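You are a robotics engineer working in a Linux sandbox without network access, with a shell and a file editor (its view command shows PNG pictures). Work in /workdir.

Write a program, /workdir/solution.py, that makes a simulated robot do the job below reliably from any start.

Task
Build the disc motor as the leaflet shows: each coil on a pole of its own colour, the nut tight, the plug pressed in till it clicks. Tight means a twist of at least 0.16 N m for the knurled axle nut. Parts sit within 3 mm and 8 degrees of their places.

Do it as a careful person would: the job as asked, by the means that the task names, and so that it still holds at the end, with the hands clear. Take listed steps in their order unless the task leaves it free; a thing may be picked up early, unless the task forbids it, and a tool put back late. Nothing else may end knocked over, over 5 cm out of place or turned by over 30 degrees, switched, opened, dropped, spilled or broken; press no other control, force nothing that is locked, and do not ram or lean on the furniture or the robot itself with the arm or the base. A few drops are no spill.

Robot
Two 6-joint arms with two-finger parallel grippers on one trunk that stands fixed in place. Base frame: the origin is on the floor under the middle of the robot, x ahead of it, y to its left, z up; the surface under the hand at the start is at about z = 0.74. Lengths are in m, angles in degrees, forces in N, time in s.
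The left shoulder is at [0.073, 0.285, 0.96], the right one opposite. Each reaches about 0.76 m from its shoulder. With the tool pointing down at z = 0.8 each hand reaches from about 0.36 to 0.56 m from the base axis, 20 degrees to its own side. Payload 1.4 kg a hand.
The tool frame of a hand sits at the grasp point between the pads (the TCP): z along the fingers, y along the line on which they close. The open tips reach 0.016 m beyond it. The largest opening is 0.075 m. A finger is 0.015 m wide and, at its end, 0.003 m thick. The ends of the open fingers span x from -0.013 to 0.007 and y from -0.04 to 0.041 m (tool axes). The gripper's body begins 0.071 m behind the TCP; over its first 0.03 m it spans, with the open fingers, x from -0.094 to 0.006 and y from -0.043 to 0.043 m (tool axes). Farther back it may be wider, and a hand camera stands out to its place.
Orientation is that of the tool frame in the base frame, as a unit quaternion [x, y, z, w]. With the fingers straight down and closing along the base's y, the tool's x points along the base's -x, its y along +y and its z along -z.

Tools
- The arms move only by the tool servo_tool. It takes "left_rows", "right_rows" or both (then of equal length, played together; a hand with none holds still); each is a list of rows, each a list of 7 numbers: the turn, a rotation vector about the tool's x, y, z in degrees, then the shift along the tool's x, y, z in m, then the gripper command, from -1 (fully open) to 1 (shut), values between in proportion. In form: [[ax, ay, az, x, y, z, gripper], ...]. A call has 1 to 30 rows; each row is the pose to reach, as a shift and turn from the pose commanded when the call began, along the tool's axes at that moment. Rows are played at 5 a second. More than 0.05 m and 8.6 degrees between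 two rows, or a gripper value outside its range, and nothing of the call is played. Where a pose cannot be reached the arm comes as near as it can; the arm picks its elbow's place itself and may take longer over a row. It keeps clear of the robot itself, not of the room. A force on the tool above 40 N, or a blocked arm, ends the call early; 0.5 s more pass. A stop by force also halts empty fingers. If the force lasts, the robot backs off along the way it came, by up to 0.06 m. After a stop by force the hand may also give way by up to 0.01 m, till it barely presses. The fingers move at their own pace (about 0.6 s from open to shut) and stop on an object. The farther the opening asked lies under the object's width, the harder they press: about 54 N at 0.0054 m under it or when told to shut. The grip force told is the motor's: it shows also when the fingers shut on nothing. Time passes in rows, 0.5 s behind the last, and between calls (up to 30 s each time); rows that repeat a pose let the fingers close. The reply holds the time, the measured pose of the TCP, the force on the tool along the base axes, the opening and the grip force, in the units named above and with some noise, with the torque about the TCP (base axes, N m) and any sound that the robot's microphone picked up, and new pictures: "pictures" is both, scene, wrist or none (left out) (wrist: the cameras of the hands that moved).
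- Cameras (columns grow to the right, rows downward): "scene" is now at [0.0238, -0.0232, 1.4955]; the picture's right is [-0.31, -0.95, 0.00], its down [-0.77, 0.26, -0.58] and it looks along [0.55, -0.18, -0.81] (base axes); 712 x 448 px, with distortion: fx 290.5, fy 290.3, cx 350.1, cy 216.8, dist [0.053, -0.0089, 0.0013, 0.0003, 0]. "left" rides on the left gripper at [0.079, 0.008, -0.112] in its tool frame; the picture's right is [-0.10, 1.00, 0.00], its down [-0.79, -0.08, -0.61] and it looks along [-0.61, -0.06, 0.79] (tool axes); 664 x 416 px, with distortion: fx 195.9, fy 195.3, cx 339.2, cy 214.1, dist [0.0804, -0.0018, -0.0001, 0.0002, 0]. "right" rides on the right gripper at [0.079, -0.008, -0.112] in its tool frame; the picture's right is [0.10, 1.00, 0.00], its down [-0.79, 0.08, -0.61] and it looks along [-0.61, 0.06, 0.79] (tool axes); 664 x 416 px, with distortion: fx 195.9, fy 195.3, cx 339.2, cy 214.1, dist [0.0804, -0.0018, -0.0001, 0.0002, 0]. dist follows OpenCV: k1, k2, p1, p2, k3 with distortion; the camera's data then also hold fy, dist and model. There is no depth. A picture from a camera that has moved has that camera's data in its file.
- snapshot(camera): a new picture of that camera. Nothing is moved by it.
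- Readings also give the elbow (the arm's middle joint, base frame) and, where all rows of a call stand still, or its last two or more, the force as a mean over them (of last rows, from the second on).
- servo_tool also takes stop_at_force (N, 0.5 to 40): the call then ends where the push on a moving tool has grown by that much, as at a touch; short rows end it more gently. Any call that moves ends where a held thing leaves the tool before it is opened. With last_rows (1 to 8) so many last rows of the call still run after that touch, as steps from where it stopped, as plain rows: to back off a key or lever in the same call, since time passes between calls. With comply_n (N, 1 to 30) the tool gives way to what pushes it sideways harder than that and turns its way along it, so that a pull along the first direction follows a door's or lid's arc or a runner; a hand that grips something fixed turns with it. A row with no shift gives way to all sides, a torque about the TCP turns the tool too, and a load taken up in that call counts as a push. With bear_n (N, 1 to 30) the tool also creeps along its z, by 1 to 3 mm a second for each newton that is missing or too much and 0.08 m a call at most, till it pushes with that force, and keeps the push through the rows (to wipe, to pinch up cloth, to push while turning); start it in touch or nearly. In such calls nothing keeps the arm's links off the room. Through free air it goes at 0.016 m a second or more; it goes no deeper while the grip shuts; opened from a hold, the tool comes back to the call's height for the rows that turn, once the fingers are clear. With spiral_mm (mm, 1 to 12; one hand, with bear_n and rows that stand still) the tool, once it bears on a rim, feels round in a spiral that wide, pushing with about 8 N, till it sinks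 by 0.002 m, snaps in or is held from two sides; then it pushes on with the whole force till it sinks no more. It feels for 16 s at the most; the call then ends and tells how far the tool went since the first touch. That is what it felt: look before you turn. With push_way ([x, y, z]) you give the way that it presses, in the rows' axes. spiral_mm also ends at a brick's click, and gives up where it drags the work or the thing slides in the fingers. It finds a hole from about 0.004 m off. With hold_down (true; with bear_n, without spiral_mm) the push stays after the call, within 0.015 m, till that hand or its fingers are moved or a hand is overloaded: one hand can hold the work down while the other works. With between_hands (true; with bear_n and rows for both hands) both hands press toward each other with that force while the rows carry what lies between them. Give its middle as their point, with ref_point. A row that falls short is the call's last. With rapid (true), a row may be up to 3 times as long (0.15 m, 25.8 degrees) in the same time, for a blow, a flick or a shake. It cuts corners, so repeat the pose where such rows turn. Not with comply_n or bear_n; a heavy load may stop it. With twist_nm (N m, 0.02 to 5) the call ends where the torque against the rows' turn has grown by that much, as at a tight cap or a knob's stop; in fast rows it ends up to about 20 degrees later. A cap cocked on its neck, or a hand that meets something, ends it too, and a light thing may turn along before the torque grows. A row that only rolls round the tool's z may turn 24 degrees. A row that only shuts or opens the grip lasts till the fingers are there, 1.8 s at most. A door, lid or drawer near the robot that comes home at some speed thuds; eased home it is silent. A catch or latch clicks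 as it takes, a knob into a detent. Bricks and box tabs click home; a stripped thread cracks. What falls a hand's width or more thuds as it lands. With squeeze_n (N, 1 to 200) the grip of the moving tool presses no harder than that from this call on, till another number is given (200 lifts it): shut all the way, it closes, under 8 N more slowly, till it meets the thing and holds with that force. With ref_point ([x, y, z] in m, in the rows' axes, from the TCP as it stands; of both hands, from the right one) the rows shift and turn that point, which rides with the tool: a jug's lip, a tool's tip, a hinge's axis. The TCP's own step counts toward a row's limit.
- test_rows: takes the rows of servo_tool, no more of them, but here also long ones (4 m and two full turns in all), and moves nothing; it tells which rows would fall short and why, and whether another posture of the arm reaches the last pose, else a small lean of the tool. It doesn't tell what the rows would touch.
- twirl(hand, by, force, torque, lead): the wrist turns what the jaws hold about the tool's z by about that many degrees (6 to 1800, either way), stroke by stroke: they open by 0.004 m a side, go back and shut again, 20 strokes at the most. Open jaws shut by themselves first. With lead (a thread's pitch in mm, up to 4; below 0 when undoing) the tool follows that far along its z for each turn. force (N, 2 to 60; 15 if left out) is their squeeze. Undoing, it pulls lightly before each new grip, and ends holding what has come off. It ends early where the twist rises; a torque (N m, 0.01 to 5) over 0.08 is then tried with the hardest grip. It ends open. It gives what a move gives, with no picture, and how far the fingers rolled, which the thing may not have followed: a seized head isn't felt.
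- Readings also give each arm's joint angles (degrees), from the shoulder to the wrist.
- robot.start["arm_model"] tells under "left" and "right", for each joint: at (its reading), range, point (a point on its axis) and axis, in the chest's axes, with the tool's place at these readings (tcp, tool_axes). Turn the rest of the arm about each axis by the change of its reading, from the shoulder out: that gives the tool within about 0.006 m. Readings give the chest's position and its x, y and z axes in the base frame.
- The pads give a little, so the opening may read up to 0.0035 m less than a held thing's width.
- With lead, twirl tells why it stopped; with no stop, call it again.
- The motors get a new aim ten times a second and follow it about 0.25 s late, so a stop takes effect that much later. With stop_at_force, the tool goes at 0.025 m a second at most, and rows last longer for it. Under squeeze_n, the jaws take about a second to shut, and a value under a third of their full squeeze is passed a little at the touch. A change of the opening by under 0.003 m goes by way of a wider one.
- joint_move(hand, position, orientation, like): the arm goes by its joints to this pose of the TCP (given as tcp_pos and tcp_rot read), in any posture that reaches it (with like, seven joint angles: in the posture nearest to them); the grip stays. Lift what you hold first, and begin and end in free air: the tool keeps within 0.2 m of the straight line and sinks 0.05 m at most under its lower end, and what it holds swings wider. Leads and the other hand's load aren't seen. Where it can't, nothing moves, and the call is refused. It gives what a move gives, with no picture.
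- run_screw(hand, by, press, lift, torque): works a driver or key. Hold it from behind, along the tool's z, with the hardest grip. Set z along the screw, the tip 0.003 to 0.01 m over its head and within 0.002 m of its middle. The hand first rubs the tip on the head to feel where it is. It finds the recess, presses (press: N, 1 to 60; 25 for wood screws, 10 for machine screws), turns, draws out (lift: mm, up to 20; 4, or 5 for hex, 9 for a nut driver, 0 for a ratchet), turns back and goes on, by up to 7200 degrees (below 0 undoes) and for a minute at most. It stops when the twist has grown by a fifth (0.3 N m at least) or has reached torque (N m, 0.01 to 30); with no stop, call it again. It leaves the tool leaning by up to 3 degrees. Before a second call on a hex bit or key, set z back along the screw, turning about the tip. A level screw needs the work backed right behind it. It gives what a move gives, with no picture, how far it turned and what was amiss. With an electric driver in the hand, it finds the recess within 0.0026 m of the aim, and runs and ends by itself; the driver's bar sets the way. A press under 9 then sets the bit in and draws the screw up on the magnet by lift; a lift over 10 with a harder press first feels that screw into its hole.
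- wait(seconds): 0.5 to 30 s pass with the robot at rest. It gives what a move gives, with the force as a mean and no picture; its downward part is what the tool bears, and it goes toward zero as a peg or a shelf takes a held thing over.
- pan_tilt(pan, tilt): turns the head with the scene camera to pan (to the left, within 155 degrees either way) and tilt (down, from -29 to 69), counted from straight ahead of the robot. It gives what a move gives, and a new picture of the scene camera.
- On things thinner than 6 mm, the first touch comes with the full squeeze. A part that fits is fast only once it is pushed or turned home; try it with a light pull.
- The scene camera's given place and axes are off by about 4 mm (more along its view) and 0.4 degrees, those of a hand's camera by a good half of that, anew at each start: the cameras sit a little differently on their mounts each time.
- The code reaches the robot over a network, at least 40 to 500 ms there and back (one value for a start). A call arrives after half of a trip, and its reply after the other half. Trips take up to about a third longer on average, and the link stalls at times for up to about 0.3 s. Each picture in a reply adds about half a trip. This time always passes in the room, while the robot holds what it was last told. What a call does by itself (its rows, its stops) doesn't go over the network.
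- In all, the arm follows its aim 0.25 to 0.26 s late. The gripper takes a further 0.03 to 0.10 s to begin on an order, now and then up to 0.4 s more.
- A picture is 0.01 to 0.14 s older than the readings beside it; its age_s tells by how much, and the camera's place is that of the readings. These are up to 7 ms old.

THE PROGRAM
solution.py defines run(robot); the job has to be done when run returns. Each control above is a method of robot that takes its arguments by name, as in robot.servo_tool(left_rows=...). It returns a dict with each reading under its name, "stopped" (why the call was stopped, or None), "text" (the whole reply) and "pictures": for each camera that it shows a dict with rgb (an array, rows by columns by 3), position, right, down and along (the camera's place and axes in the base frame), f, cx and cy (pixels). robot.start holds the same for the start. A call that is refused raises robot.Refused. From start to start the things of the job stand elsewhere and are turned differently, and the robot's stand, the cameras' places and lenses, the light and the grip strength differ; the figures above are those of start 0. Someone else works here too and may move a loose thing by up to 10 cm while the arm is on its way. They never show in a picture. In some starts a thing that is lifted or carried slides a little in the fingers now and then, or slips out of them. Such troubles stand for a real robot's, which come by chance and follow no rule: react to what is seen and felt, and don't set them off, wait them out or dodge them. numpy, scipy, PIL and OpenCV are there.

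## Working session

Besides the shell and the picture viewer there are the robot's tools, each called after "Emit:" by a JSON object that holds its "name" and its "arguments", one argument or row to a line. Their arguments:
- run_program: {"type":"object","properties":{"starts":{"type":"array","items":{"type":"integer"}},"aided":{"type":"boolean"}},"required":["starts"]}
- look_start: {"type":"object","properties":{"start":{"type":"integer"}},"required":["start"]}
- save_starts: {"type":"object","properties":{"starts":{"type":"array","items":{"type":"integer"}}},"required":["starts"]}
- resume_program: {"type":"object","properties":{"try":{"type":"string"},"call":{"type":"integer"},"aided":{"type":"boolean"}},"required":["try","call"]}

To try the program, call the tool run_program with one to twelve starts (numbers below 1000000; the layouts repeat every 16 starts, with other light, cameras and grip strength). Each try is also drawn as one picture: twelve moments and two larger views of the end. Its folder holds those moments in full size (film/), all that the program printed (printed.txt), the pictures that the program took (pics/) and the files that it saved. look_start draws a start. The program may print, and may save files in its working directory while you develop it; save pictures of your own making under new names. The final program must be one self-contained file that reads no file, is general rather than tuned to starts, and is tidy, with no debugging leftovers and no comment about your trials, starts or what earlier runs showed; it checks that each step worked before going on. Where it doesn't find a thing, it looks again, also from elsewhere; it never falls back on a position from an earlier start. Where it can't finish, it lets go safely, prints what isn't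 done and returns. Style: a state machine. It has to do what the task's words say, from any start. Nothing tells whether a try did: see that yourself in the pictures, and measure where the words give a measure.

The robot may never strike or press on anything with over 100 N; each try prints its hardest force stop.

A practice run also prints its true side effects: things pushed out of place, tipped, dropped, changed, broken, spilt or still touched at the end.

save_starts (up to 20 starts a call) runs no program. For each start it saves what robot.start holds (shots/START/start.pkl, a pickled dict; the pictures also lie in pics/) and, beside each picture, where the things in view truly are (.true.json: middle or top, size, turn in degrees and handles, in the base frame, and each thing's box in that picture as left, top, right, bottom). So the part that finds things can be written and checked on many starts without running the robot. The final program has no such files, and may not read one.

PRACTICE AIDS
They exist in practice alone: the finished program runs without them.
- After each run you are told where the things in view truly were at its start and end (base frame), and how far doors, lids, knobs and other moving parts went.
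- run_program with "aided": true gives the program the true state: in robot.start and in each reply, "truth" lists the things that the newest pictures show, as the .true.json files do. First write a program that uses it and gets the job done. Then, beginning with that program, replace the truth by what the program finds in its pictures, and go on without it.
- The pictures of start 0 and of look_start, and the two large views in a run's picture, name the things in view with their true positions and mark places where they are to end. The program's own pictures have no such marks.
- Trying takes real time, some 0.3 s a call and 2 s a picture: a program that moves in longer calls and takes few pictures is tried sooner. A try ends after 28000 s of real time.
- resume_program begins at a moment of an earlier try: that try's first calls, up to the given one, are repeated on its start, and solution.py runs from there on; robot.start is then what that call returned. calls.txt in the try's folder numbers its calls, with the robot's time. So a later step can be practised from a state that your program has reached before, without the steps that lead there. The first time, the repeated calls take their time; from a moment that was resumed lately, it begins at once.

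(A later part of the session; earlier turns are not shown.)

```bash
cd /workdir && sed -n 1,520p src/h_job.py
```

```text
# ---------------------------------------------------------------- the job

THREAD_PITCH = 1.5 * MM
# Twists on the nut. They are well over the 0.16 N m asked for, as the joints' friction blurs the reading.
STALL, TIGHT = 0.35, 0.45
SEATED = 2.2 * MM  # a part that shows higher than this over its seat is not home
FARTHER = 0.9 * MM  # a part lies this much farther from the hand's camera than its place on the bench makes it
FIRM = 28  # the hardest push on the plug


def leaflet_steps():
    """The seats to be filled, step by step; within a step their order is free."""
    steps = [[Seat(COILS[colour], at, POLE_FOOT, POLE_TOP, 16) for at, own in zip(POLES, POLE_COLOURS) if own == colour]
             for colour in ("red", "yellow", "blue")]
    stack = ((BEARING, 0, 24), (SPACER, 10, 20), (BEARING, 22, 12), (ROTOR, 0, 0), (COLLAR, 32, 12), (NUT, 47, 0))
    steps += [[Seat(kind, (0, 0), SHOULDER + above, SHOULDER + 32 if kind is ROTOR else AXLE_TOP, slides)]
              for kind, above, slides in stack]
    return steps + [[Seat(PLUG, SOCKET, SOCKET_FLOOR, SOCKET_TOP)]]


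class Estimate:
    """A part's pose with the covariance of its twist."""

    LOOSE = np.square([4 * MM] * 3 + [5 * DEG] * 3)

    def __init__(self, pose, doubt):
        self.pose, self.doubt = pose, doubt

    def within(self, other):
        """The same estimate in the frame of another pose."""
        axes = np.kron(np.eye(2), other[:3, :3].T)
        return Estimate(inverse(other) @ self.pose, axes @ self.doubt @ axes.T)

    def measure(self, view, shape, reach, others=(), masked=True):
        """The fit close to the estimate, unless the picture speaks clearly for one farther off."""
        close = fit_shape(view, shape, self.pose, [2 * MM] * 3 + [1 * DEG] * 3, others, (3, 2, 1.5, 1.5), masked=masked)
        start, _ = seek(view, shape, self.pose, reach, others, masked, on_level=False)
        start = shifted(self.pose, start[:3, 3] - self.pose[:3, 3])
        free = fit_shape(view, shape, start, np.diag(self.LOOSE), others, masked=masked)
        return free if free.support > close.support + 0.08 else close

    def take(self, fit, eye):
        """Weigh in a fit; how far off it lies from the eye is known only by its size, and so less well."""
        ray = np.r_[fit.pose[:3, 3] - eye, 0, 0, 0]
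        noise = np.linalg.inv(fit.information + np.diag(1 / self.LOOSE)) + np.outer(ray, ray) * 0.007 ** 2
        gain = self.doubt @ np.linalg.inv(self.doubt + noise + covariance(np.eye(3), [0.1 * MM] * 3 + [1.5 * DEG] * 3))
        self.pose = nudged(self.pose, gain @ (twist_between(self.pose, fit.pose) - 0.004 * ray))
        self.doubt = self.doubt - gain @ self.doubt


def at_rest(view, kind, pose, floors):
    """The estimate of a located part, which most likely touches one of these floors and may well be flat on it."""
    flat = kind.flat(pose[:3, :3])
    is_flat = norm(turn_vector(flat @ pose[:3, :3].T)) < 6 * DEG
    rotation, tilt = (flat, 0.3 * DEG) if is_flat else (pose[:3, :3], 5 * DEG)
    gaps = pose[2, 3] - kind.depth(rotation) - np.array(floors)
    gap = gaps[(np.abs(gaps) + 2 * MM * (gaps != gaps[0])).argmin()]
    touches = abs(gap) < 9 * MM if is_flat else gap < 3 * MM
    ray = pose[:3, 3] - view.eye
    part = Estimate(frame(pose[:3, 3] - ray * gap / ray[2] * touches, rotation),
                    covariance(np.eye(3), [0.01, 0.01, (1.5 if touches else 4) * MM, tilt, tilt, 5 * DEG]))
    part.take(part.measure(view, kind.shape, 5), view.eye)
    return part


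def darkens_shaft(view, stator, seat):
    """Whether something black covers the bright shaft at this seat."""
    front = apply(stator, seat.pose[:3, 3]) + unit((view.eye - stator[:3, 3]) * [1, 1, 0]) * 6 * MM
    pixels = view.project(front + np.outer(np.r_[-5:2, 11:28] * MM, UP))
    light = view.sample(pixels).mean(-1)
    return bool(view.shows(pixels).all() and light[:7].mean() < 0.46 * light[7:].mean())


def seated(view, bench, stator, seat):
    """The fit of a part on its seat, or hung up anywhere above it."""
    if seat.kind is SPACER:  # on the bearing's black seal it shows no edges
        return Fit(stator @ seat.pose, float(darkens_shaft(view, stator, seat)))
    others, fits = [(STATOR, stator)] + bench.riders(stator), []
    for rise in np.arange(0, seat.travel + 2 * MM, 3 * MM):
        pose = stator @ shifted(seat.pose, UP * rise)
        trace = Trace(view, seat.kind.shape, pose, others)
        fits.append((trace.best_shift(view, 1.5, 0.75)[1] if len(trace) > 8 else 0.0, pose))
    spread = [0.5 * MM, 0.5 * MM, 3 * MM, 1.5 * DEG, 1.5 * DEG, 2 * DEG]
    fits = [fit_shape(view, seat.kind.shape, pose, spread, others, (3, 2, 1.5))
            for _, pose in fits[:1] + sorted(fits[1:], key=lambda each: -each[0])[:2]]
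    for fit in fits:
        fit.support *= min(fit.count / 45, 1)
    return max(fits, key=lambda fit: fit.support + 0.08 * (fit is fits[0]))


def pinched(kind, pose, width):
    """The poses in the tool's frame that a part may have once the pads have closed: squared up, or as it was."""
    poses = [frame(pose[:3, 3] * [1, 0, 1], pose[:3, :3])]
    if kind.round and abs(pose[1, 2]) < 0.8:
        normal = unit(Y_AXIS - pose[:3, 2] * pose[1, 2])
    else:
        normal = pose[:3, 2 if kind.round else int(width > np.mean(kind.spans))]
    squared = frame(poses[0][:3, 3], swing(normal * np.sign(normal[1]), Y_AXIS) @ pose[:3, :3])
    return [squared] + poses * bool(abs(normal[1]) < np.cos(7 * DEG))


class Job:
    """The state machine. Each state is a method that gives the next one."""

    PATIENCE = {"picks": 10, "looks": 40, "poor views": 2, "entries": 4, "searches": 3, "strokes": 60}
    SETBACKS = 8

    def __init__(self, robot):
        self.robot, self.bench = robot, Bench()
        self.arms = [Arm(robot, hand) for hand in ("left", "right")]
        self.steps = leaflet_steps()
        self.tries, self.trusted = Counter(), {}
        self.arm = self.sighting = self.part = self.pick = self.held = self.seat = self.target = self.motor = None
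        self.span, self.rise, self.aside = 0.0, 0.0, np.zeros(3)
        self.placed = self.verified = self.tight = False

    @property
    def kind(self):
        return self.steps[0][0].kind

    def run(self):
        state = self.begin
        while state:
            try:
                state = state()
            except (Setback, self.robot.Refused) as trouble:
                print(f"{self.kind.name if self.steps else 'end'}: {trouble}")
                self.tries["setbacks"] += 1
                over = self.tries["setbacks"] - self.SETBACKS
                state = self.recover if over <= 0 else self.finish if over <= 2 else self.report

    # ------------------------------------------------------------ helpers

    def count(self, what):
        """Count one more try of this sort for the present part; a setback when there have been too many."""
        self.tries[what] += 1
        if self.tries[what] > self.PATIENCE[what]:
            self.tries[what] = 0
            raise Setback(f"too many {what}")

    def room(self):
        return Room(self.bench, self.sighting if self.held else None)

    def nearest_arm(self, place):
        return min(self.arms, key=lambda arm: norm(place - arm.linkage.base))

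    def travel(self, arm, pose):
        """Take an arm to a pose by a clear way, with the other one parked."""
        for other in self.arms:
            if other is not arm:
                self.park(other)
        self.drive(arm, pose)

    def park(self, arm):
        if not arm.parked:
            self.drive(arm, arm.poses(parking(arm)))
            arm.parked = True

    def drive(self, arm, pose):
        holding = self.held and arm is self.arm
        body = laden(self.span, self.kind, self.held.pose) if holding else hand_points(arm.opening)
        stops = route(arm, self.room(), pose, body)
        if stops is None:
            raise Setback("no clear way for the arm")
        if not arm.sweep(stops):
            raise Setback("the arm was stopped on its way")

    def plan(self, takers):
        self.pick = plan(self.bench, Room(self.bench, self.sighting), self.arms, takers, self.steps[0], self.part.pose)

    def holds(self):
        """Whether the fingers stand as far apart as they would on the part."""
        return min(self.kind.height, *self.kind.spans) - 5 * MM < self.arm.width < self.span + 6 * MM

    def measure_hold(self, view, *guesses):
        """The fit of the held part in the tool's frame, however it has swivelled there; a setback if it is gone."""
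        arm = self.arm
        if self.holds():
            view, motor = copy(view), [(shape, inverse(arm.pose) @ pose) for shape, pose in self.bench.motor()]
            view.pose = arm.mount
            fit = max((guess.measure(view, self.kind.shape, 12, motor, False) for guess in guesses),
                      key=lambda each: each.support)
            for angle in np.array([-60, -45, -30, -15, 15, 30, 45, 60]) * DEG if fit.support < 0.42 else ():
                swivelled = frame(ANCHOR, turn(Y_AXIS * angle)) @ frame(-ANCHOR) @ guesses[0].pose
                other = Estimate(swivelled, guesses[0].doubt).measure(view, self.kind.shape, 12, motor, False)
                fit = other if other.support > max(fit.support + 0.12, 0.5) else fit
            if fit.support > 0.27:
                return fit
        raise Setback("it is not in the fingers as it should be")

    def has_slid(self, view):
        return self.follow(self.measure_hold(view, self.held))

    def follow(self, fit, tolerance=0.8 * MM):
        """Whether the part has sunk or swivelled between the pads; if so, its pose there is brought up to date."""
        held, eye = self.held, self.arm.mount[:3, 3]
        aside = norm(np.cross(fit.pose[:3, 3] - held.pose[:3, 3], unit(held.pose[:3, 3] - eye)))
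        tilt = angle_between(fit.pose[:3, 2], held.pose[:3, 2])
        if aside < tolerance and tilt < 4 * DEG:
            return False
        sinking = np.r_[self.arm.pose[2, :3], 0, 0, 0] * 2 * aside
        swivel = np.r_[np.cross(Y_AXIS, held.pose[:3, 3] - ANCHOR), Y_AXIS] * 2 * tilt
        loose = 0.5 * MM + 0.3 * aside
        held.doubt = (held.doubt + np.outer(sinking, sinking) + np.outer(swivel, swivel)
                      + covariance(np.eye(3), [loose, 0.5 * MM, loose] + [0.5 * DEG] * 3))
        held.take(fit, eye)
        return True

    def carried(self):
        return self.arm.pose @ self.held.pose

    def over_mouth(self, height):
        """The part's pose with its foot this far above the mouth of its seat."""
        pose = frame([*self.target[:2, 3], self.seat.pose[2, 3] + self.seat.travel + height], self.target[:3, :3])
        return shifted(self.motor @ pose, self.aside)

    def miss(self, height=0.0):
        """The way from the carried part to that pose."""
        return (self.over_mouth(height) - self.carried())[:3, 3]

    def sunk(self):
        return self.miss()[2]

    def lower(self, depth, radii):
        """Let the part down in stages, this far past the mouth. Where it is held up, circle to feel for the way."""
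        arm = self.arm
        free, leeway, untried, stuck = arm.trail, 6 * MM, [], -np.inf
        while self.sunk() < depth - 1.5 * MM and "snap" not in arm.heard:
            pressure, drift = (arm.trail - free)[2], self.miss() * [1, 1, 0]
            steer = unit(drift) * np.clip(norm(drift) - 1.5 * MM, 0, leeway)
            leeway -= norm(steer)
            if pressure >= 3.2 * MM and self.sunk() > stuck + 5 * MM:
                untried, stuck = list(radii), self.sunk()
            if pressure < 3.2 * MM:
                down = min(depth - self.sunk(), 6.5 * MM - pressure)
                if arm.glide(shifted(arm.command, steer - UP * down), 0.004)["stopped"]:
                    break
            elif untried:
                arm.circle(shifted(arm.command, steer), untried.pop(0) * MM)
                if (arm.trail - free)[2] < pressure - 1.5 * MM:
                    arm.glide(shifted(arm.command, 0.7 * (arm.trail - free) * [1, 1, 0] - UP * 2 * MM))
            else:
                break

    def lift_off_motor(self):
        """Raise the held part straight up, clear of the axle."""
        clear = TABLE + (AXLE_TOP + 15) * MM + self.kind.depth(self.carried()[:3, :3])
        self.arm.move(shifted(self.arm.pose, UP * max(clear - self.carried()[2, 3], 5 * MM)), 0.008)

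    def let_go(self, play, rise):
        arm = self.arm
        arm.play([arm.reading] * 3, self.span + play)
        self.held = None
        arm.move(shifted(arm.pose, way_out(arm.pose) * rise))

    def put_down(self, goal):
        """Put the held part on the bench. False if this goal is not within reach."""
        arm = self.arm
        for _ in range(3):
            tool = inverse(self.held.pose)
            cost, index = goal.best(arm, self.room(), tool, self.span)
            if not np.isfinite(cost):
                return False
            self.travel(arm, shifted(goal.poses[index], UP * goal.rises[index]) @ tool)
            if self.tries["setbacks"] > self.SETBACKS / 2 or not self.has_slid(arm.look()):
                break
        arm.move(shifted(goal.poses[index], -UP * 3 * MM) @ inverse(self.held.pose), 0.006)
        self.let_go(PICK_PLAY, 0.05)
        return True

    def unhand(self):
        """Free the working hand and lift it clear; what it still holds goes on the bench."""
        arm = self.arm
        if not arm or not self.held and self.room().clearance(arm.pose[None], hand_points(arm.width))[0] > 0.012:
            return
        if self.held:
            arm.play([arm.reading] * 2)
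        if self.held and arm.width > 6 * MM:
            if self.bench.carries(self.carried()[:3, 3]):
                self.lift_off_motor()
            for spot in free_spots(self.bench, self.room(), self.kind, [arm]):
                if self.put_down(upright_goal(self.kind, spot, azimuth_of(spot - arm.linkage.base), anyhow=True)):
                    return
        self.let_go(max(PICK_PLAY, arm.opening - self.span), max(0.01, min(0.06, TABLE + 0.17 - arm.pose[2, 3])))

    def look_at_seat(self):
        """The fit of the part that should be on the present seat; its height over the seat is noted."""
        arm, seat = self.arm, self.seat
        view, expected = arm.look(), self.bench.stator @ shifted(seat.pose, UP * self.rise)
        stator = arm.sight(view, self.bench, [(self.kind.shape, expected)])
        if stator is None:
            return None
        fit = seated(view, self.bench, stator, seat)
        if fit.support < 0.3:
            return None
        self.motor, self.rise = stator, (inverse(stator) @ fit.pose)[2, 3] - seat.pose[2, 3]
        return fit

    def found_seated(self, seat, rise):
        """Go on with a part that has dropped onto its seat."""
        self.seat, self.rise, self.placed, self.span = seat, rise, True, self.kind.spans[0]
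        return self.verify

    def swing_back(self):
        """Open on the nut and go to the start of the next stroke. Gives the tool's poses along that stroke."""
        arm = self.arm
        self.count("strokes")
        nut = self.motor @ shifted(self.seat.pose, UP * max(self.rise, 0))
        path = stroke(arm, self.room(), nut, [grasp.tool for grasp in side_grasps(NUT, range(0, 60, 5))], 128)
        if len(path) < 3:
            raise Setback("the nut is out of reach")
        arm.opening = self.span + PICK_PLAY
        if norm(twist_between(arm.pose, path[-1])[:3]) > 0.02:
            self.travel(arm, shifted(path[0], UP * 0.035))
            arm.move(path[0], 0.007)
        else:
            back = [arm.aim_for(pose) for pose in path[::-1]]
            arm.play([arm.command, *steps_between(arm.command, back[0]), *back[1:], back[-1]])
        return path

    # ------------------------------------------------------------ states

    def begin(self):
        for arm in self.arms:
            arm.sweep([tucked(arm.linkage.backward(arm.reading)[0]), tucked(parking(arm)[0]), parking(arm)])
            arm.parked = True
        return self.survey

    def survey(self):
        """With the arms out of the way, look over the whole bench."""
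        for arm in self.arms:
            self.park(arm)
        self.sighting = None
        if not any(self.bench.survey(View(self.robot.pan_tilt(pan=pan, tilt=tilt)["pictures"]["scene"]))
                   for pan, tilt in ((0, 60), (-15, 55), (15, 55), (0, 50))):
            raise Setback("the motor is not in view")
        for arm in self.arms:
            if self.bench.moved and arm.hand in self.trusted:
                arm.misreading = self.trusted[arm.hand]
            self.trusted[arm.hand] = copy(arm.misreading)
        return self.carry if self.held else self.verify if self.placed else self.choose

    def calibrate(self):
        """Teach the arm where it truly is, from a few views of the motor."""
        arm = self.arm
        self.count("looks")
        arm.opening = WIDEST
        for heading in np.roll((0, -30, 30, -15, 15), 1 - self.tries["looks"]):
            for pose in viewpoints(arm, self.room(), apply(self.bench.stator, UP * 0.03), 0.26, [heading]):
                self.travel(arm, pose)
                if arm.sight(arm.look(), self.bench) is None or arm.calibrated:
                    return self.survey
        raise Setback("the hand's camera cannot be placed")

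    def choose(self):
        """Pick out the likeliest sighting of the next part."""
        candidates = self.bench.candidates(self.kind)
        if not candidates:
            return self.search
        self.sighting, self.tries["close looks"] = candidates[0], 0
        middle = [*self.sighting.position[:2], self.sighting.floor + self.kind.height / 2]
        self.part = Estimate(frame(middle), np.eye(6))
        self.plan(self.arms)
        return self.inspect

    def search(self):
        """The part shows nowhere: look to both sides with the head, then all over the motor with a hand."""
        bench, kind = self.bench, self.kind
        self.count("searches")
        for pan in (50, -50):
            bench.glance(View(self.robot.pan_tilt(pan=pan, tilt=55)["pictures"]["scene"]))
        if bench.candidates(kind):
            return self.choose
        arm = self.arm = self.nearest_arm(bench.stator[:3, 3])
        if not arm.calibrated:
            return self.calibrate
        arm.opening = WIDEST
        grid = np.array(list(product(range(-80, 121, 40), range(-80, 81, 40), [0]))) * MM
        for pose in viewpoints(arm, self.room(), apply(bench.stator, UP * 0.03), 0.2, (-35, 35)):
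            self.travel(arm, pose)
            view = arm.look()
            arm.sight(view, bench)
            for place in apply(bench.stator, grid):
                pose, score = locate(view, bench, kind, place, [bench.floor(place)])
                if score > 0.6:
                    bench.note_stray(kind, pose)
        bench.misses = []
        return self.survey

    def inspect(self):
        """Look at the part from close by; where that came to nothing before, look from another side."""
        bench, place = self.bench, self.part.pose[:3, 3]
        arm = self.arm = self.pick.arm or self.nearest_arm(place)
        if not arm.calibrated:
            return self.calibrate
        self.count("looks")
        looked, missed = self.tries["close looks"], bench.missed(self.sighting)
        if self.pick.arm and (looked or not (missed or bench.carries(place))):
            arm.opening, poses = self.pick.grasp.opening, [self.pick.hover]
        else:
            arm.opening, poses = WIDEST, viewpoints(arm, self.room(), place, 0.14, lean=20)
        if poses:
            self.travel(arm, poses[missed % len(poses)])
            view, floors = arm.look(), bench.floors(self.sighting)
            if bench.carries(place):
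                stator, seat = arm.sight(view, bench, [(self.kind.shape, self.part.pose)]), self.steps[0][0]
                if self.kind is SPACER and stator is not None and darkens_shaft(view, stator, seat):
                    return self.found_seated(seat, 0.0)
            pose, score = locate(view, bench, self.kind, place, floors, self.part.pose if looked else None)
            if score > 0.5 and not mistaken(view, bench, self.kind, pose, score, floors):
                self.sighting = min(bench.sightings, key=lambda each: norm((each.position - pose[:3, 3])[:2])
                                    - 8 * MM * (each is self.sighting))
                self.part = at_rest(view, self.kind, pose, floors)
                self.tries["close looks"] += 1
                return self.decide
        bench.misses.append(self.sighting.position)
        return self.survey

    def decide(self):
        """Plan anew for the part as it was found. A much changed plan needs another look, but not without end."""
        arm, settled = self.arm, self.tries["close looks"] > 2
        for seat in self.steps[0]:
            offset = (self.part.pose - self.bench.stator @ seat.pose)[:3, 3]
            highest = SEATED + (seat.travel if self.kind is NUT else 0)
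            if self.kind is not PLUG and norm(offset[:2]) < 4 * MM and offset[2] < highest:
                return self.found_seated(seat, offset[2])
        self.plan([arm] if settled else self.arms)
        if not self.pick.arm:
            self.bench.misses.append(self.sighting.position)
            return self.survey
        change = twist_between(arm.pose, self.pick.hover)
        if self.pick.arm is not arm or norm(change[:3]) > 0.04 or norm(change[3:]) > 35 * DEG:
            if not settled:
                return self.inspect
            self.travel(arm, self.pick.hover)
        return self.grasp if self.pick.pull is None else self.drag

    def drag(self):
        """Bear on the rim of the part's bore with the shut fingers and draw it within reach."""
        arm, pick, force = self.arm, self.pick, 9 if self.kind is ROTOR else 3
        self.count("picks")
        arm.opening = 0
        arm.move(shifted(pick.tool, UP * 0.025))
        arm.glide(arm.aim_for(shifted(pick.tool, UP * 6 * MM)), 0.008)
        arm.settle(shifted(pick.tool, UP * 4 * MM), 1.5 * MM, 2 * MM)
        way = steps_between(pick.tool, shifted(pick.tool, pick.pull), 3 * MM)
        arm.play([arm.aim_to_bear(pick.tool, force * share) for share in np.linspace(0, 1, 6)]
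                 + [arm.aim_to_bear(pose, force) for pose in [pick.tool, *way, way[-1]]])
        arm.move(shifted(arm.pose, UP * 0.04))
        return self.survey

    def grasp(self):
        arm, pick = self.arm, self.pick
        self.count("picks")
        arm.opening = pick.grasp.opening
        arm.move(shifted(pick.tool, way_out(pick.tool) * 0.035))
        arm.glide(arm.aim_for(pick.tool), 0.007)
        if norm(twist_between(arm.pose, pick.tool)[:3]) > 7 * MM:
            raise Setback("the fingers met something")
        arm.settle(pick.tool, 1.5 * MM, 1.5 * MM)
        arm.grip(0, 2)
        self.span = pick.grasp.span
        if not self.holds():
            raise Setback("the fingers have not closed on it")
        before = Estimate(frame(self.part.pose[:3, 3], pick.part[:3, :3]), self.part.doubt).within(arm.pose)
        before.pose[:3, 3] += unit(before.pose[:3, 3] - arm.mount[:3, 3]) * FARTHER
        doubt = (before.doubt + covariance(np.eye(3), [0.6 * MM] * 3 + [0.7 * DEG] * 3)) * (4 if pick.goal else 1)
        guesses = [Estimate(pose, doubt.copy()) for pose in pinched(self.kind, before.pose, arm.width)]
        self.held = guesses[0]
        if self.bench.carries(self.part.pose[:3, 3]):
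            self.lift_off_motor()
        else:
            arm.move(shifted(arm.pose, way_out(arm.pose) * 0.04), 0.01)
        fit = self.measure_hold(arm.look(), *guesses)
        self.held, self.span = min(guesses, key=lambda guess: displacement(guess.pose, fit.pose)), arm.width + 2.2 * MM
        if not self.follow(fit, 3 * MM):
            self.held.take(fit, arm.mount[:3, 3])
        return self.relay if pick.goal else self.carry

    def relay(self):
        """Put the part where it can be taken anew."""
        if not self.put_down(self.pick.goal):
            raise Setback("it cannot be set down as it is held")
        return self.survey

    def carry(self):
        """Bring the part high over its seat."""
        arm, tool = self.arm, inverse(self.held.pose)
        goal = motor_goal(self.bench.stator, self.steps[0])
        cost, index = goal.best(arm, self.room(), tool, self.span)
        if not np.isfinite(cost):
            raise Setback("it cannot be put in place as it is held")
        pose = goal.poses[index]
        if self.kind is NUT:
            pose = [*stroke(arm, self.room(), pose, [tool], 80) @ self.held.pose, pose][0]
        self.target, self.seat, self.aside = inverse(self.bench.stator) @ pose, goal.seats[index], np.zeros(3)
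        self.travel(arm, shifted(pose, UP * goal.rises[index]) @ tool)
        return self.align

    def align(self):
        """Line the part up a little above the mouth of its seat, by pictures that show both."""
        arm, before = self.arm, self.bench.stator
        self.count("looks")
        view, held = arm.look(), self.held.pose
        if self.has_slid(view) and angle_between(held[:3, 2], self.held.pose[:3, 2]) > 8 * DEG:
            self.lift_off_motor()
            return self.carry
        self.motor = arm.sight(view, self.bench, [(self.kind.shape, self.carried())])
        if self.motor is None:
            self.count("poor views")
            return self.survey
        if self.bench.stator is not before:
            return self.carry
        miss = twist_between(self.carried(), self.over_mouth(self.seat.poise + 1 * MM))
        if norm(miss[:2]) < 4.5 * MM and abs(miss[2]) < 6 * MM and norm(miss[3:]) < 1.5 * DEG:
            return self.enter
        arm.move(self.over_mouth(self.seat.poise) @ inverse(self.held.pose))
        return self.align
```

```bash
cd /workdir && sed -n 520,660p src/h_job.py
```

```text
        return self.align

    def enter(self):
        """Steer the part into the mouth. The hand keeps sinking meanwhile, so that its friction stays the same."""
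        arm, seat = self.arm, self.seat
        self.count("entries")
        for attempt in range(3):
            for height in (*np.arange(-self.sunk() - 12 * MM, 9 * MM, -12 * MM), 6 * MM, 3 * MM, 1 * MM):
                arm.glide(shifted(arm.command, self.miss(height)))
            if attempt == 2 or norm(self.miss()[:2]) < (1.2 + 0.3 * attempt) * MM:
                break
            arm.glide(shifted(arm.command, UP * 12 * MM))
        arm.heard = ""
        depth = self.over_mouth(0)[2, 3] - (self.motor @ self.target)[2, 3]
        self.lower(depth, (2, 3.5) if self.kind in (NUT, PLUG) else (2, 3.5, 5))
        if self.kind is NUT:
            return self.start_thread if self.sunk() > 2.2 * MM else self.withdraw
        if self.kind is PLUG:
            return self.press if self.sunk() > 1.5 * MM else self.withdraw
        return self.release if self.sunk() > seat.travel - seat.slides - 3.5 * MM else self.withdraw

    def withdraw(self):
        """Lift the part out of the mouth, and aim a little to another side for the next try."""
        arm = self.arm
        arm.move(shifted(arm.pose, UP * (self.sunk() + self.seat.poise + 5 * MM)), 0.006)
        bearing = (0, 180, 0, 90)[self.tries["entries"] % 4] * DEG
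        self.aside = level(azimuth_of(arm.pose[:3, 2] - arm.pose[:3, 0]) + bearing) * 1.5 * MM
        return self.align

    def press(self):
        """Push the plug on until it clicks."""
        arm = self.arm
        for _ in range(8):
            if "snap" in arm.heard:
                return self.release
            if arm.force[2] > FIRM or arm.glide(shifted(arm.command, -UP * 3 * MM), 0.002)["stopped"]:
                break
        return self.release if "snap" in arm.heard else self.withdraw

    def start_thread(self):
        """Give the nut its first turn, bearing on it lightly."""
        arm, tool = self.arm, inverse(self.held.pose)
        nut = self.over_mouth(-self.sunk())
        path = stroke(arm, self.room(), shifted(nut, -UP * 3 * MM), [tool], 80)
        if len(path) < 3:
            raise Setback("the nut cannot be turned as it is held")
        arm.play([arm.aim_for(pose) for pose in [*path[1:], path[-1]]], twist_nm=STALL)
        self.rise = self.carried()[2, 3] - (self.motor @ self.seat.pose)[2, 3]
        self.held, self.placed = None, True
        return self.tighten

    def tighten(self):
        """One quick stroke on the nut: swing back, take hold and turn."""
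        arm, path = self.arm, self.swing_back()
        due = not self.verified and (self.tries["strokes"] % 4 == 1 or self.rise < 1 * MM)
        if due and self.look_at_seat() is None:
            return self.verify
        self.verified = False
        aims = [arm.aim_for(pose) for pose in path]
        stopped = arm.play([arm.command] * 2 + aims[1:] + aims[-1:], opening=0, twist_nm=STALL)["stopped"]
        self.rise -= THREAD_PITCH * abs(twist_between(path[0], arm.pose)[5]) / (2 * np.pi)
        return self.snug if stopped or self.rise < -0.5 * MM else self.tighten

    def snug(self):
        """With the nut down on the collar, turn it in small steps until the twist is beyond doubt."""
        arm, path = self.arm, self.swing_back()
        self.look_at_seat()
        if self.rise > SEATED:
            return self.tighten
        arm.grip(0, 2)
        axle, twists = frame(self.motor[:3, 3]), []
        for _ in range(8):
            arm.glide(axle @ standing((0, 0, 0), -3 * DEG) @ inverse(axle) @ arm.command, rest=2)
            twists.append((arm.torque + np.cross((arm.pose - axle)[:3, 3], arm.force))[2])
            if twists[-1] > TIGHT:
                break
        self.tight = twists[-1] > TIGHT or min(twists[-3:]) > STALL - 0.05
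        return self.release if self.tight else self.tighten

    def release(self):
        rise = self.sunk() + self.seat.poise + 3 * MM if self.held else 0.025
        self.rise, self.placed = 0.0, True
        self.let_go(RELEASE_PLAY, rise)
        return self.verify

    def verify(self):
        """See that the part has come to sit where it belongs; where that is in doubt, look from other sides."""
        arm, seat = self.arm, self.seat
        loose_nut = self.kind is NUT and not self.tight
        highest = np.inf if loose_nut or self.kind is PLUG else SEATED
        fit = self.look_at_seat()
        if fit is None or self.rise > highest:
            place = apply(self.bench.stator, seat.pose[:3, 3])
            for pose in viewpoints(arm, self.room(), place, 0.17, (0, -35, 35), 25):
                arm.opening = WIDEST
                self.travel(arm, pose)
                fit = self.look_at_seat()
                if fit:
                    break
        if fit and loose_nut:
            self.verified = True
            return self.tighten
        self.placed = False
        if fit is None:
            raise Setback("it is not on its seat")
        if self.rise > highest:
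            self.bench.note_stray(self.kind, self.bench.stator @ inverse(self.motor) @ fit.pose)
            raise Setback("it is hung up above its seat")
        self.bench.mount(seat)
        self.steps[0].remove(seat)
        self.steps, self.tries = [step for step in self.steps if step], Counter()
        return self.survey if self.steps else self.finish

    def recover(self):
        """After a setback, free the hand and take stock."""
        self.unhand()
        return self.survey

    def finish(self):
        if self.steps:
            self.unhand()
        for arm in self.arms:
            self.park(arm)
        return self.report

    def report(self):
        left = [seat.kind.name for step in self.steps for seat in step]
        print("Not done: " + ", ".join(left) if left else "The motor is built.")


def run(robot):
    Job(robot).run()
```

```bash
cd /workdir && cat runs/021_start23/printed.txt | head -50; grep -n -i -E "collar" runs/021_start23/log.txt | head -60; ls runs/021_start23 runs/021_start23/pics | head -120; cat tail.py; cat hooks.py
```

```text
collar: it is not in the fingers as it should be
collar: it is not in the fingers as it should be
collar: it is not in the fingers as it should be
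collar: it is not in the fingers as it should be
collar: it is not in the fingers as it should be
The motor is built.
457:[415 797] == survey collar
458:[418 807] == choose collar
461:[418 807] == inspect collar
463:[421 816] == decide collar
465:[421 816] == inspect collar
467:[423 826] == decide collar
469:[423 826] == grasp collar
471:[429 841] == relay collar
473:[431 846] == recover collar
475:[434 851] == recover collar
477:[437 854] == recover collar
479:[440 857] == recover collar
482:[445 863] == recover collar
483:[450 872] == survey collar
484:[453 881] == choose collar
487:[453 881] == inspect collar
489:[456 891] == decide collar
491:[456 891] == grasp collar
493:[461 900] == carry collar
494:[462 905] == align collar
498:[464 907] == align collar
502:[465 907] == enter collar
507:[472 914] == release collar
508:[474 917] == verify collar
runs/021_start23:
calls.txt
dump.pkl
film
film.png
log.txt
pics
printed.txt
solution.py
state_11_survey.pkl
state_124_survey.pkl
state_149_survey.pkl
state_174_survey.pkl
state_209_survey.pkl
state_21_survey.pkl
state_234_survey.pkl
state_259_survey.pkl
state_26_survey.pkl
state_286_survey.pkl
state_316_survey.pkl
state_346_survey.pkl
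state_35_survey.pkl
state_372_survey.pkl
state_383_survey.pkl
state_3_survey.pkl
state_415_survey.pkl
state_450_survey.pkl
state_475_survey.pkl
state_551_survey.pkl
state_570_survey.pkl
state_62_survey.pkl
state_67_survey.pkl
state_93_survey.pkl
state_98_survey.pkl

runs/021_start23/pics:
000_left.json
000_left.png
000_right.json
000_right.png
000_scene.json
000_scene.png
006_scene.json
006_scene.png
010_right.json
010_right.png
012_right.json
012_right.png
015_right.json
015_right.png
019_scene.json
019_scene.png
023_right.json
023_right.png
025_right.json
025_right.png
028_right.json
028_right.png
032_scene.json
032_scene.png
035_right.json
035_right.png
038_scene.json
038_scene.png
042_left.json
042_left.png
044_left.json
044_left.png
047_left.json
047_left.png
051_scene.json
051_scene.png
055_left.json
055_left.png
062_left.json
062_left.png
065_left.json
065_left.png
067_left.json
067_left.png
079_left.json
079_left.png
083_scene.json
083_scene.png
085_right.json
085_right.png
088_scene.json
088_scene.png
091_left.json
091_left.png
098_left.json
098_left.png
100_left.json
100_left.png
103_left.json
103_left.png
115_left.json
115_left.png
118_scene.json
118_scene.png
120_right.json
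120_right.png
123_scene.json
123_scene.png
126_right.json
126_right.png
133_right.json
133_right.png
135_right.json
135_right.png
137_right.json
137_right.png
149_right.json
149_right.png
153_scene.json
153_scene.png
155_left.json
155_left.png
161_left.json
161_left.png


# ======================================================= development tail
import pickle, time, os, sys, json
np.set_printoptions(precision=1, suppress=True, linewidth=200)
CFG = json.load(open('/workdir/cfg.json'))
CFG.update(CFG.get('per', {}).get(os.getcwd().split('start')[-1], {}))
LOG = []; T0 = time.time()
class Budget(BaseException): pass
class Spy:
    def __init__(s, robot):
        s.since, s.done_ = 0, None
        s.r, s.start, s.Refused, s.calls, s.truth, s.time, s.last, s.own_ = robot, robot.start, robot.Refused, 0, {}, 0, None, 0
    def __getattr__(s, name):
        if name.startswith('__'): raise AttributeError(name)
        f = getattr(s.r, name)
        def call(**k):
            s.calls += 1
            s.own = getattr(s, 'own_', 0); s.own_ = s.own + 1
            if s.own > CFG.get('budget', 150): raise Budget()
            rep = f(**k); s.last = rep
            s.time = rep.get('time', s.time)
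            if rep.get('truth'): s.truth = rep['truth']
            if rep.get('stopped'): say('   stop', name, rep['stopped'])
            odd = [l for l in rep['text'].splitlines() if not l.startswith(('time', 'left_', 'right_', 'chest', 'head pan')) and 'picture' not in l.lower() and 'joints allow' not in l]
            if odd and name != 'snapshot' and name != 'pan_tilt': say('   txt', str(odd)[:400], [k for k in rep if k not in s.start and k not in ('stopped', 'text') and 'allow' not in k])
            return rep
        return call
SPY = None
def say(*a):
    print('[%d %.0f]' % (SPY.calls, SPY.time), *a, file=OUT, flush=True)
def things():
    t = SPY.truth
    return t['things'] if isinstance(t, dict) and 'things' in t else t
def true_rel(job, pos, name):
    """true minus estimated place of a part, in mm, both relative to the stator"""
    T = things()
    if not T: return None
    st = [t for t in T if 'stator' in t['name']]
    if st: job._st = st[0]
    if not hasattr(job, '_st'): return None
    S = job.bench.stator; yaw = azimuth_of(S[:3, 0]); ty = job._st['yaw'] * DEG
    ty = yaw + wrap(ty - yaw, np.pi)
    St = standing(np.r_[np.array(job._st['centre'][:2]) - .02 * level(ty)[:2], TABLE], ty)
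    C = [apply(S @ inverse(St), t['centre']) - pos for t in T if name.split()[-1] in t['name']]
    if not C: return None
    d = min(C, key=norm); h = azimuth_of(job.arm.pose[:3, 2] - job.arm.pose[:3, 0] * 0.5)
    return (turn(-UP * h) @ d / MM)
def keep(tag, **k):
    for n, v in k.items():
        if isinstance(v, View): k[n] = (v.rgb.astype(np.uint8), v.pose.copy(), v.focal, v.centre, v.lens, np.packbits(v.blocked))
    pickle.dump((tag, SPY.calls, k), DUMP); DUMP.flush()
def hook(owner, name, after):
    f = owner[name] if isinstance(owner, dict) else getattr(owner, name)
    def g(*a, **k):
        r = f(*a, **k); after(r, *a, **k); return r
    g.__name__ = name
    if isinstance(owner, dict): owner[name] = g
    else: setattr(owner, name, g)
if CFG.get('exp'): exec(open('/workdir/' + CFG['exp']).read())
exec(open('/workdir/hooks.py').read())
def run(robot):
    global SPY, OUT, DUMP, JOB
    OUT, DUMP = open('log.txt', 'w'), open('dump.pkl', 'wb')
    SPY = Spy(robot)
    if CFG.get('resume'):
        JOB = U(open(CFG['resume'], 'rb')).load(); SPY.calls = int(CFG['resume'].split('_')[-2])
        SPY.since = SPY.calls
        JOB.begin = getattr(JOB, CFG.get('state', 'survey'))
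    else: JOB = Job(SPY)
    if CFG.get('resume'):
        for k, v in dict(rise=0.0, verified=False).items(): JOB.__dict__.setdefault(k, v)
        JOB.bench.assembly = STATOR
        for k, p in JOB.bench.mounted: JOB.bench.assembly = JOB.bench.assembly.joined(k.shape, p[:3, 3])
        for a in JOB.arms: a.__dict__.setdefault('heard', '')
    if CFG.get('steps'): JOB.steps = [leaflet_steps()[i] for i in CFG['steps']]
    try: JOB.run()
    except Budget: say('BUDGET')
    say('END', [s[0].kind.name for s in JOB.steps], 'wall %.0f cpu %.0f' % (time.time() - T0, time.process_time()))
NAMED = {**{'K' + k.name: k for k in KINDS}, 'S0': STATOR, 'S1': COIL_TRAY, 'S2': PARTS_TRAY}
class P(pickle.Pickler):
    def persistent_id(s, o):
        if isinstance(o, Spy): return 'spy'
        for n, v in NAMED.items():
            if o is v: return n
        if isinstance(o, type) and globals().get(o.__name__) is o: return 'C' + o.__name__
    def reducer_override(s, o):
        if globals().get(type(o).__name__) is type(o) and hasattr(o, '__dict__') and not isinstance(o, dict):
            import copyreg
            return copyreg._reconstructor, (type(o), object, None), {k: v for k, v in o.__dict__.items() if k != 'begin'}
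        return NotImplemented
class U(pickle.Unpickler):
    def find_class(s, m, n):
        if n == '_reconstructor': return lambda c, b, st: c() if c is Counter else object.__new__(c)
        return super().find_class(m, n)
    def persistent_load(s, n):
        return globals().get('SPY') if n == 'spy' else NAMED[n] if n in NAMED else globals()[n[1:]]
def save_state(job, name):
    ch, job.bench.chart = job.bench.chart, (job.bench.chart if name != 'survey' else None)
    P(open('state_%d_%s.pkl' % (SPY.calls, name), 'wb')).dump(job); job.bench.chart = ch
def mm(v): return None if v is None else np.round(v, 1)
def wrap_state(name):
    f = getattr(Job, name)
    def g(job):
        if name in CFG.get('save', ['survey']): save_state(job, name)
        if name == 'survey' and len(job.bench.mounted) >= CFG.get('stop', 99): return None
        if name == 'survey' and getattr(SPY, 'done_', None) != len(job.bench.mounted): SPY.done_, SPY.since = len(job.bench.mounted), SPY.calls
        if SPY.calls - SPY.since > CFG.get('part_budget', 170): raise Budget()
        t = time.process_time(); say('==', name, job.kind.name if job.steps else '')
        try: return f(job)
        except Setback as e: say('!!', e); raise
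    g.__name__ = name; setattr(Job, name, g)
for _n in 'begin survey calibrate choose inspect decide grasp carry align enter release verify recover relay drag tighten snug press withdraw start_thread search retake finish'.split():
    if hasattr(Job, _n): wrap_state(_n)
FITS = []
hook(globals(), 'fit_shape', lambda r, *a, **k: FITS.append(r))
def _sight(r, arm, view, bench, others=(), **k):
    f = FITS[-1]; del FITS[:-1]; say('   sight', r is not None, 'sup %.2f n %d' % (f.support, f.count), 'corr', mm(twist_between(arm._before, arm.pose) / ([MM] * 3 + [DEG] * 3)))
    keep('sight', view=view, motor=[(k.name, s) for k, s in bench.mounted], stator=bench.stator if r is None else r, ok=r is not None,
         held=(JOB.kind.name, arm.pose @ JOB.held.pose) if JOB.held else None)
    if JOB.held and r is not None and JOB.target is not None: say('   held true-est', mm(true_rel(JOB, apply(bench.stator @ inverse(r), JOB.carried()[:3, 3]), JOB.kind.name)),
                     'off target', mm((JOB.carried()[:3, 3] - (r @ JOB.target)[:3, 3]) / MM))
hook(Arm, 'sight', _sight)
def _look(r, arm): arm._before = arm.pose
hook(Arm, 'look', _look)
def _locate(r, view, bench, kind, place, floor, *a, **k):
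    if r[0] is None or sys._getframe(2).f_code.co_name == 'mistaken' or sys._getframe(2).f_code.co_name == 'search' and r[1] < .45: return
    say('   locate score %.2f' % r[1], 'moved', mm((r[0][:3, 3] - place) / MM), 'tilt %.0f' % (np.arccos(np.clip(r[0][2, 2], -1, 1)) / DEG),
        'true-est', mm(true_rel(JOB, r[0][:3, 3], kind.name)))
    keep('locate', view=view, kind=kind.name, place=place, floor=floor, pose=r[0], score=r[1])
hook(globals(), 'locate', _locate)
def _hold(r, job, view, held, *more):
    f = r; H = held.pose
    say('   hold w %.1f sup %.2f' % (job.arm.width / MM, f.support), 'at', mm(H[:3, 3] / MM), 'raw', mm(f.pose[:3, 3] / MM),
        'axis', mm(np.array([np.arctan2(-H[0, 2], -H[2, 2]), np.arcsin(H[1, 2])]) / DEG), 'raw', mm(np.array([np.arctan2(-f.pose[0, 2], -f.pose[2, 2]), np.arcsin(f.pose[1, 2])]) / DEG))
    keep('hold', view=view, kind=job.kind.name, mount=job.arm.mount, held=H, raw=f.pose)
hook(Job, 'measure_hold', _hold)
def _plan(r, job, *a, **k):
    r = job.pick
    say('   plan', r.arm and r.arm.hand, 'cost %.1f' % r.cost, 'RELAY' if r.goal else '', '' if r.pull is None else 'PULL %s' % mm(r.pull / MM), 'part', np.round(job.part.pose[:3, 3] * 1000), 'cant %.0f' % (np.arcsin(r.tool[2, 1]) / DEG) if r.arm else '', r.arm and 'joints %s' % mm(r.arm.joints(r.tool) / DEG), r.arm and 'pitch %.0f' % (np.arccos(-r.tool[2, 2]) / DEG))
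hook(Job, 'plan', _plan)
def _glide(r, arm, aim, *a, **k):
    who = sys._getframe(2).f_code.co_name
    if who in ('lower', 'tighten', 'press', 'drag', 'snug') or who == 'enter' and CFG.get('verbose'): say('   glide', who, k or '', 'lag', mm(twist_between(aim, arm.reading)[:3] / MM), 'F', mm(arm.force), 'w %.1f' % (arm.width / MM), 'T', np.round(arm.torque * 100),
        'off', mm((JOB.carried()[:3, 3] - JOB.over_mouth(0)[:3, 3]) / MM) if JOB.held and JOB.motor is not None else '')
hook(Arm, 'glide', _glide)
def _seated(r, view, bench, stator, seat):
    say('   seated sup %.2f n %d' % (r.support, r.count), mm(((inverse(stator) @ r.pose)[:3, 3] - seat.pose[:3, 3]) / MM), 'true-seat', mm(true_rel(JOB, (bench.stator @ seat.pose)[:3, 3], seat.kind.name)))
    keep('seated', view=view, motor=[(k.name, s) for k, s in bench.mounted], stator=stator, held=(seat.kind.name, r.pose))
hook(globals(), 'seated', _seated)

def _circle(r, arm, middle, radius):
    say('   circle %.1f' % (radius / MM), 'lag', mm(arm.trail / MM), 'F', mm(arm.force), 'off', mm((JOB.carried()[:3, 3] - JOB.over_mouth(0)[:3, 3]) / MM))
hook(Arm, 'circle', _circle)
def _play(r, arm, aims, *a, **k):
    if 'twist_nm' in k: say('   turn n', len(aims), 'lag', mm(twist_between(aims[-1], arm.reading) / ([MM] * 3 + [DEG] * 3)), 'F', mm(arm.force), 'T', np.round(arm.torque * 100), 'w %.1f' % (arm.width / MM), 'rise %.1f' % (JOB.rise / MM), 'pitch %.0f' % (np.arccos(-arm.pose[2, 2]) / DEG),
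        [(t['centre'][2], t['yaw']) for t in things() or [] if 'nut' in t['name'] or 'stator' in t['name']])
hook(Arm, 'play', _play)

def _choose(r, bench, kind):
    if sys._getframe(2).f_code.co_name == 'choose': say('   cands', [(s.tint, np.round(s.position * 1000).tolist(), round(s.area * 1e6), 'F' * s.fresh) for s in r[:4]])
hook(Bench, 'candidates', _choose)
```

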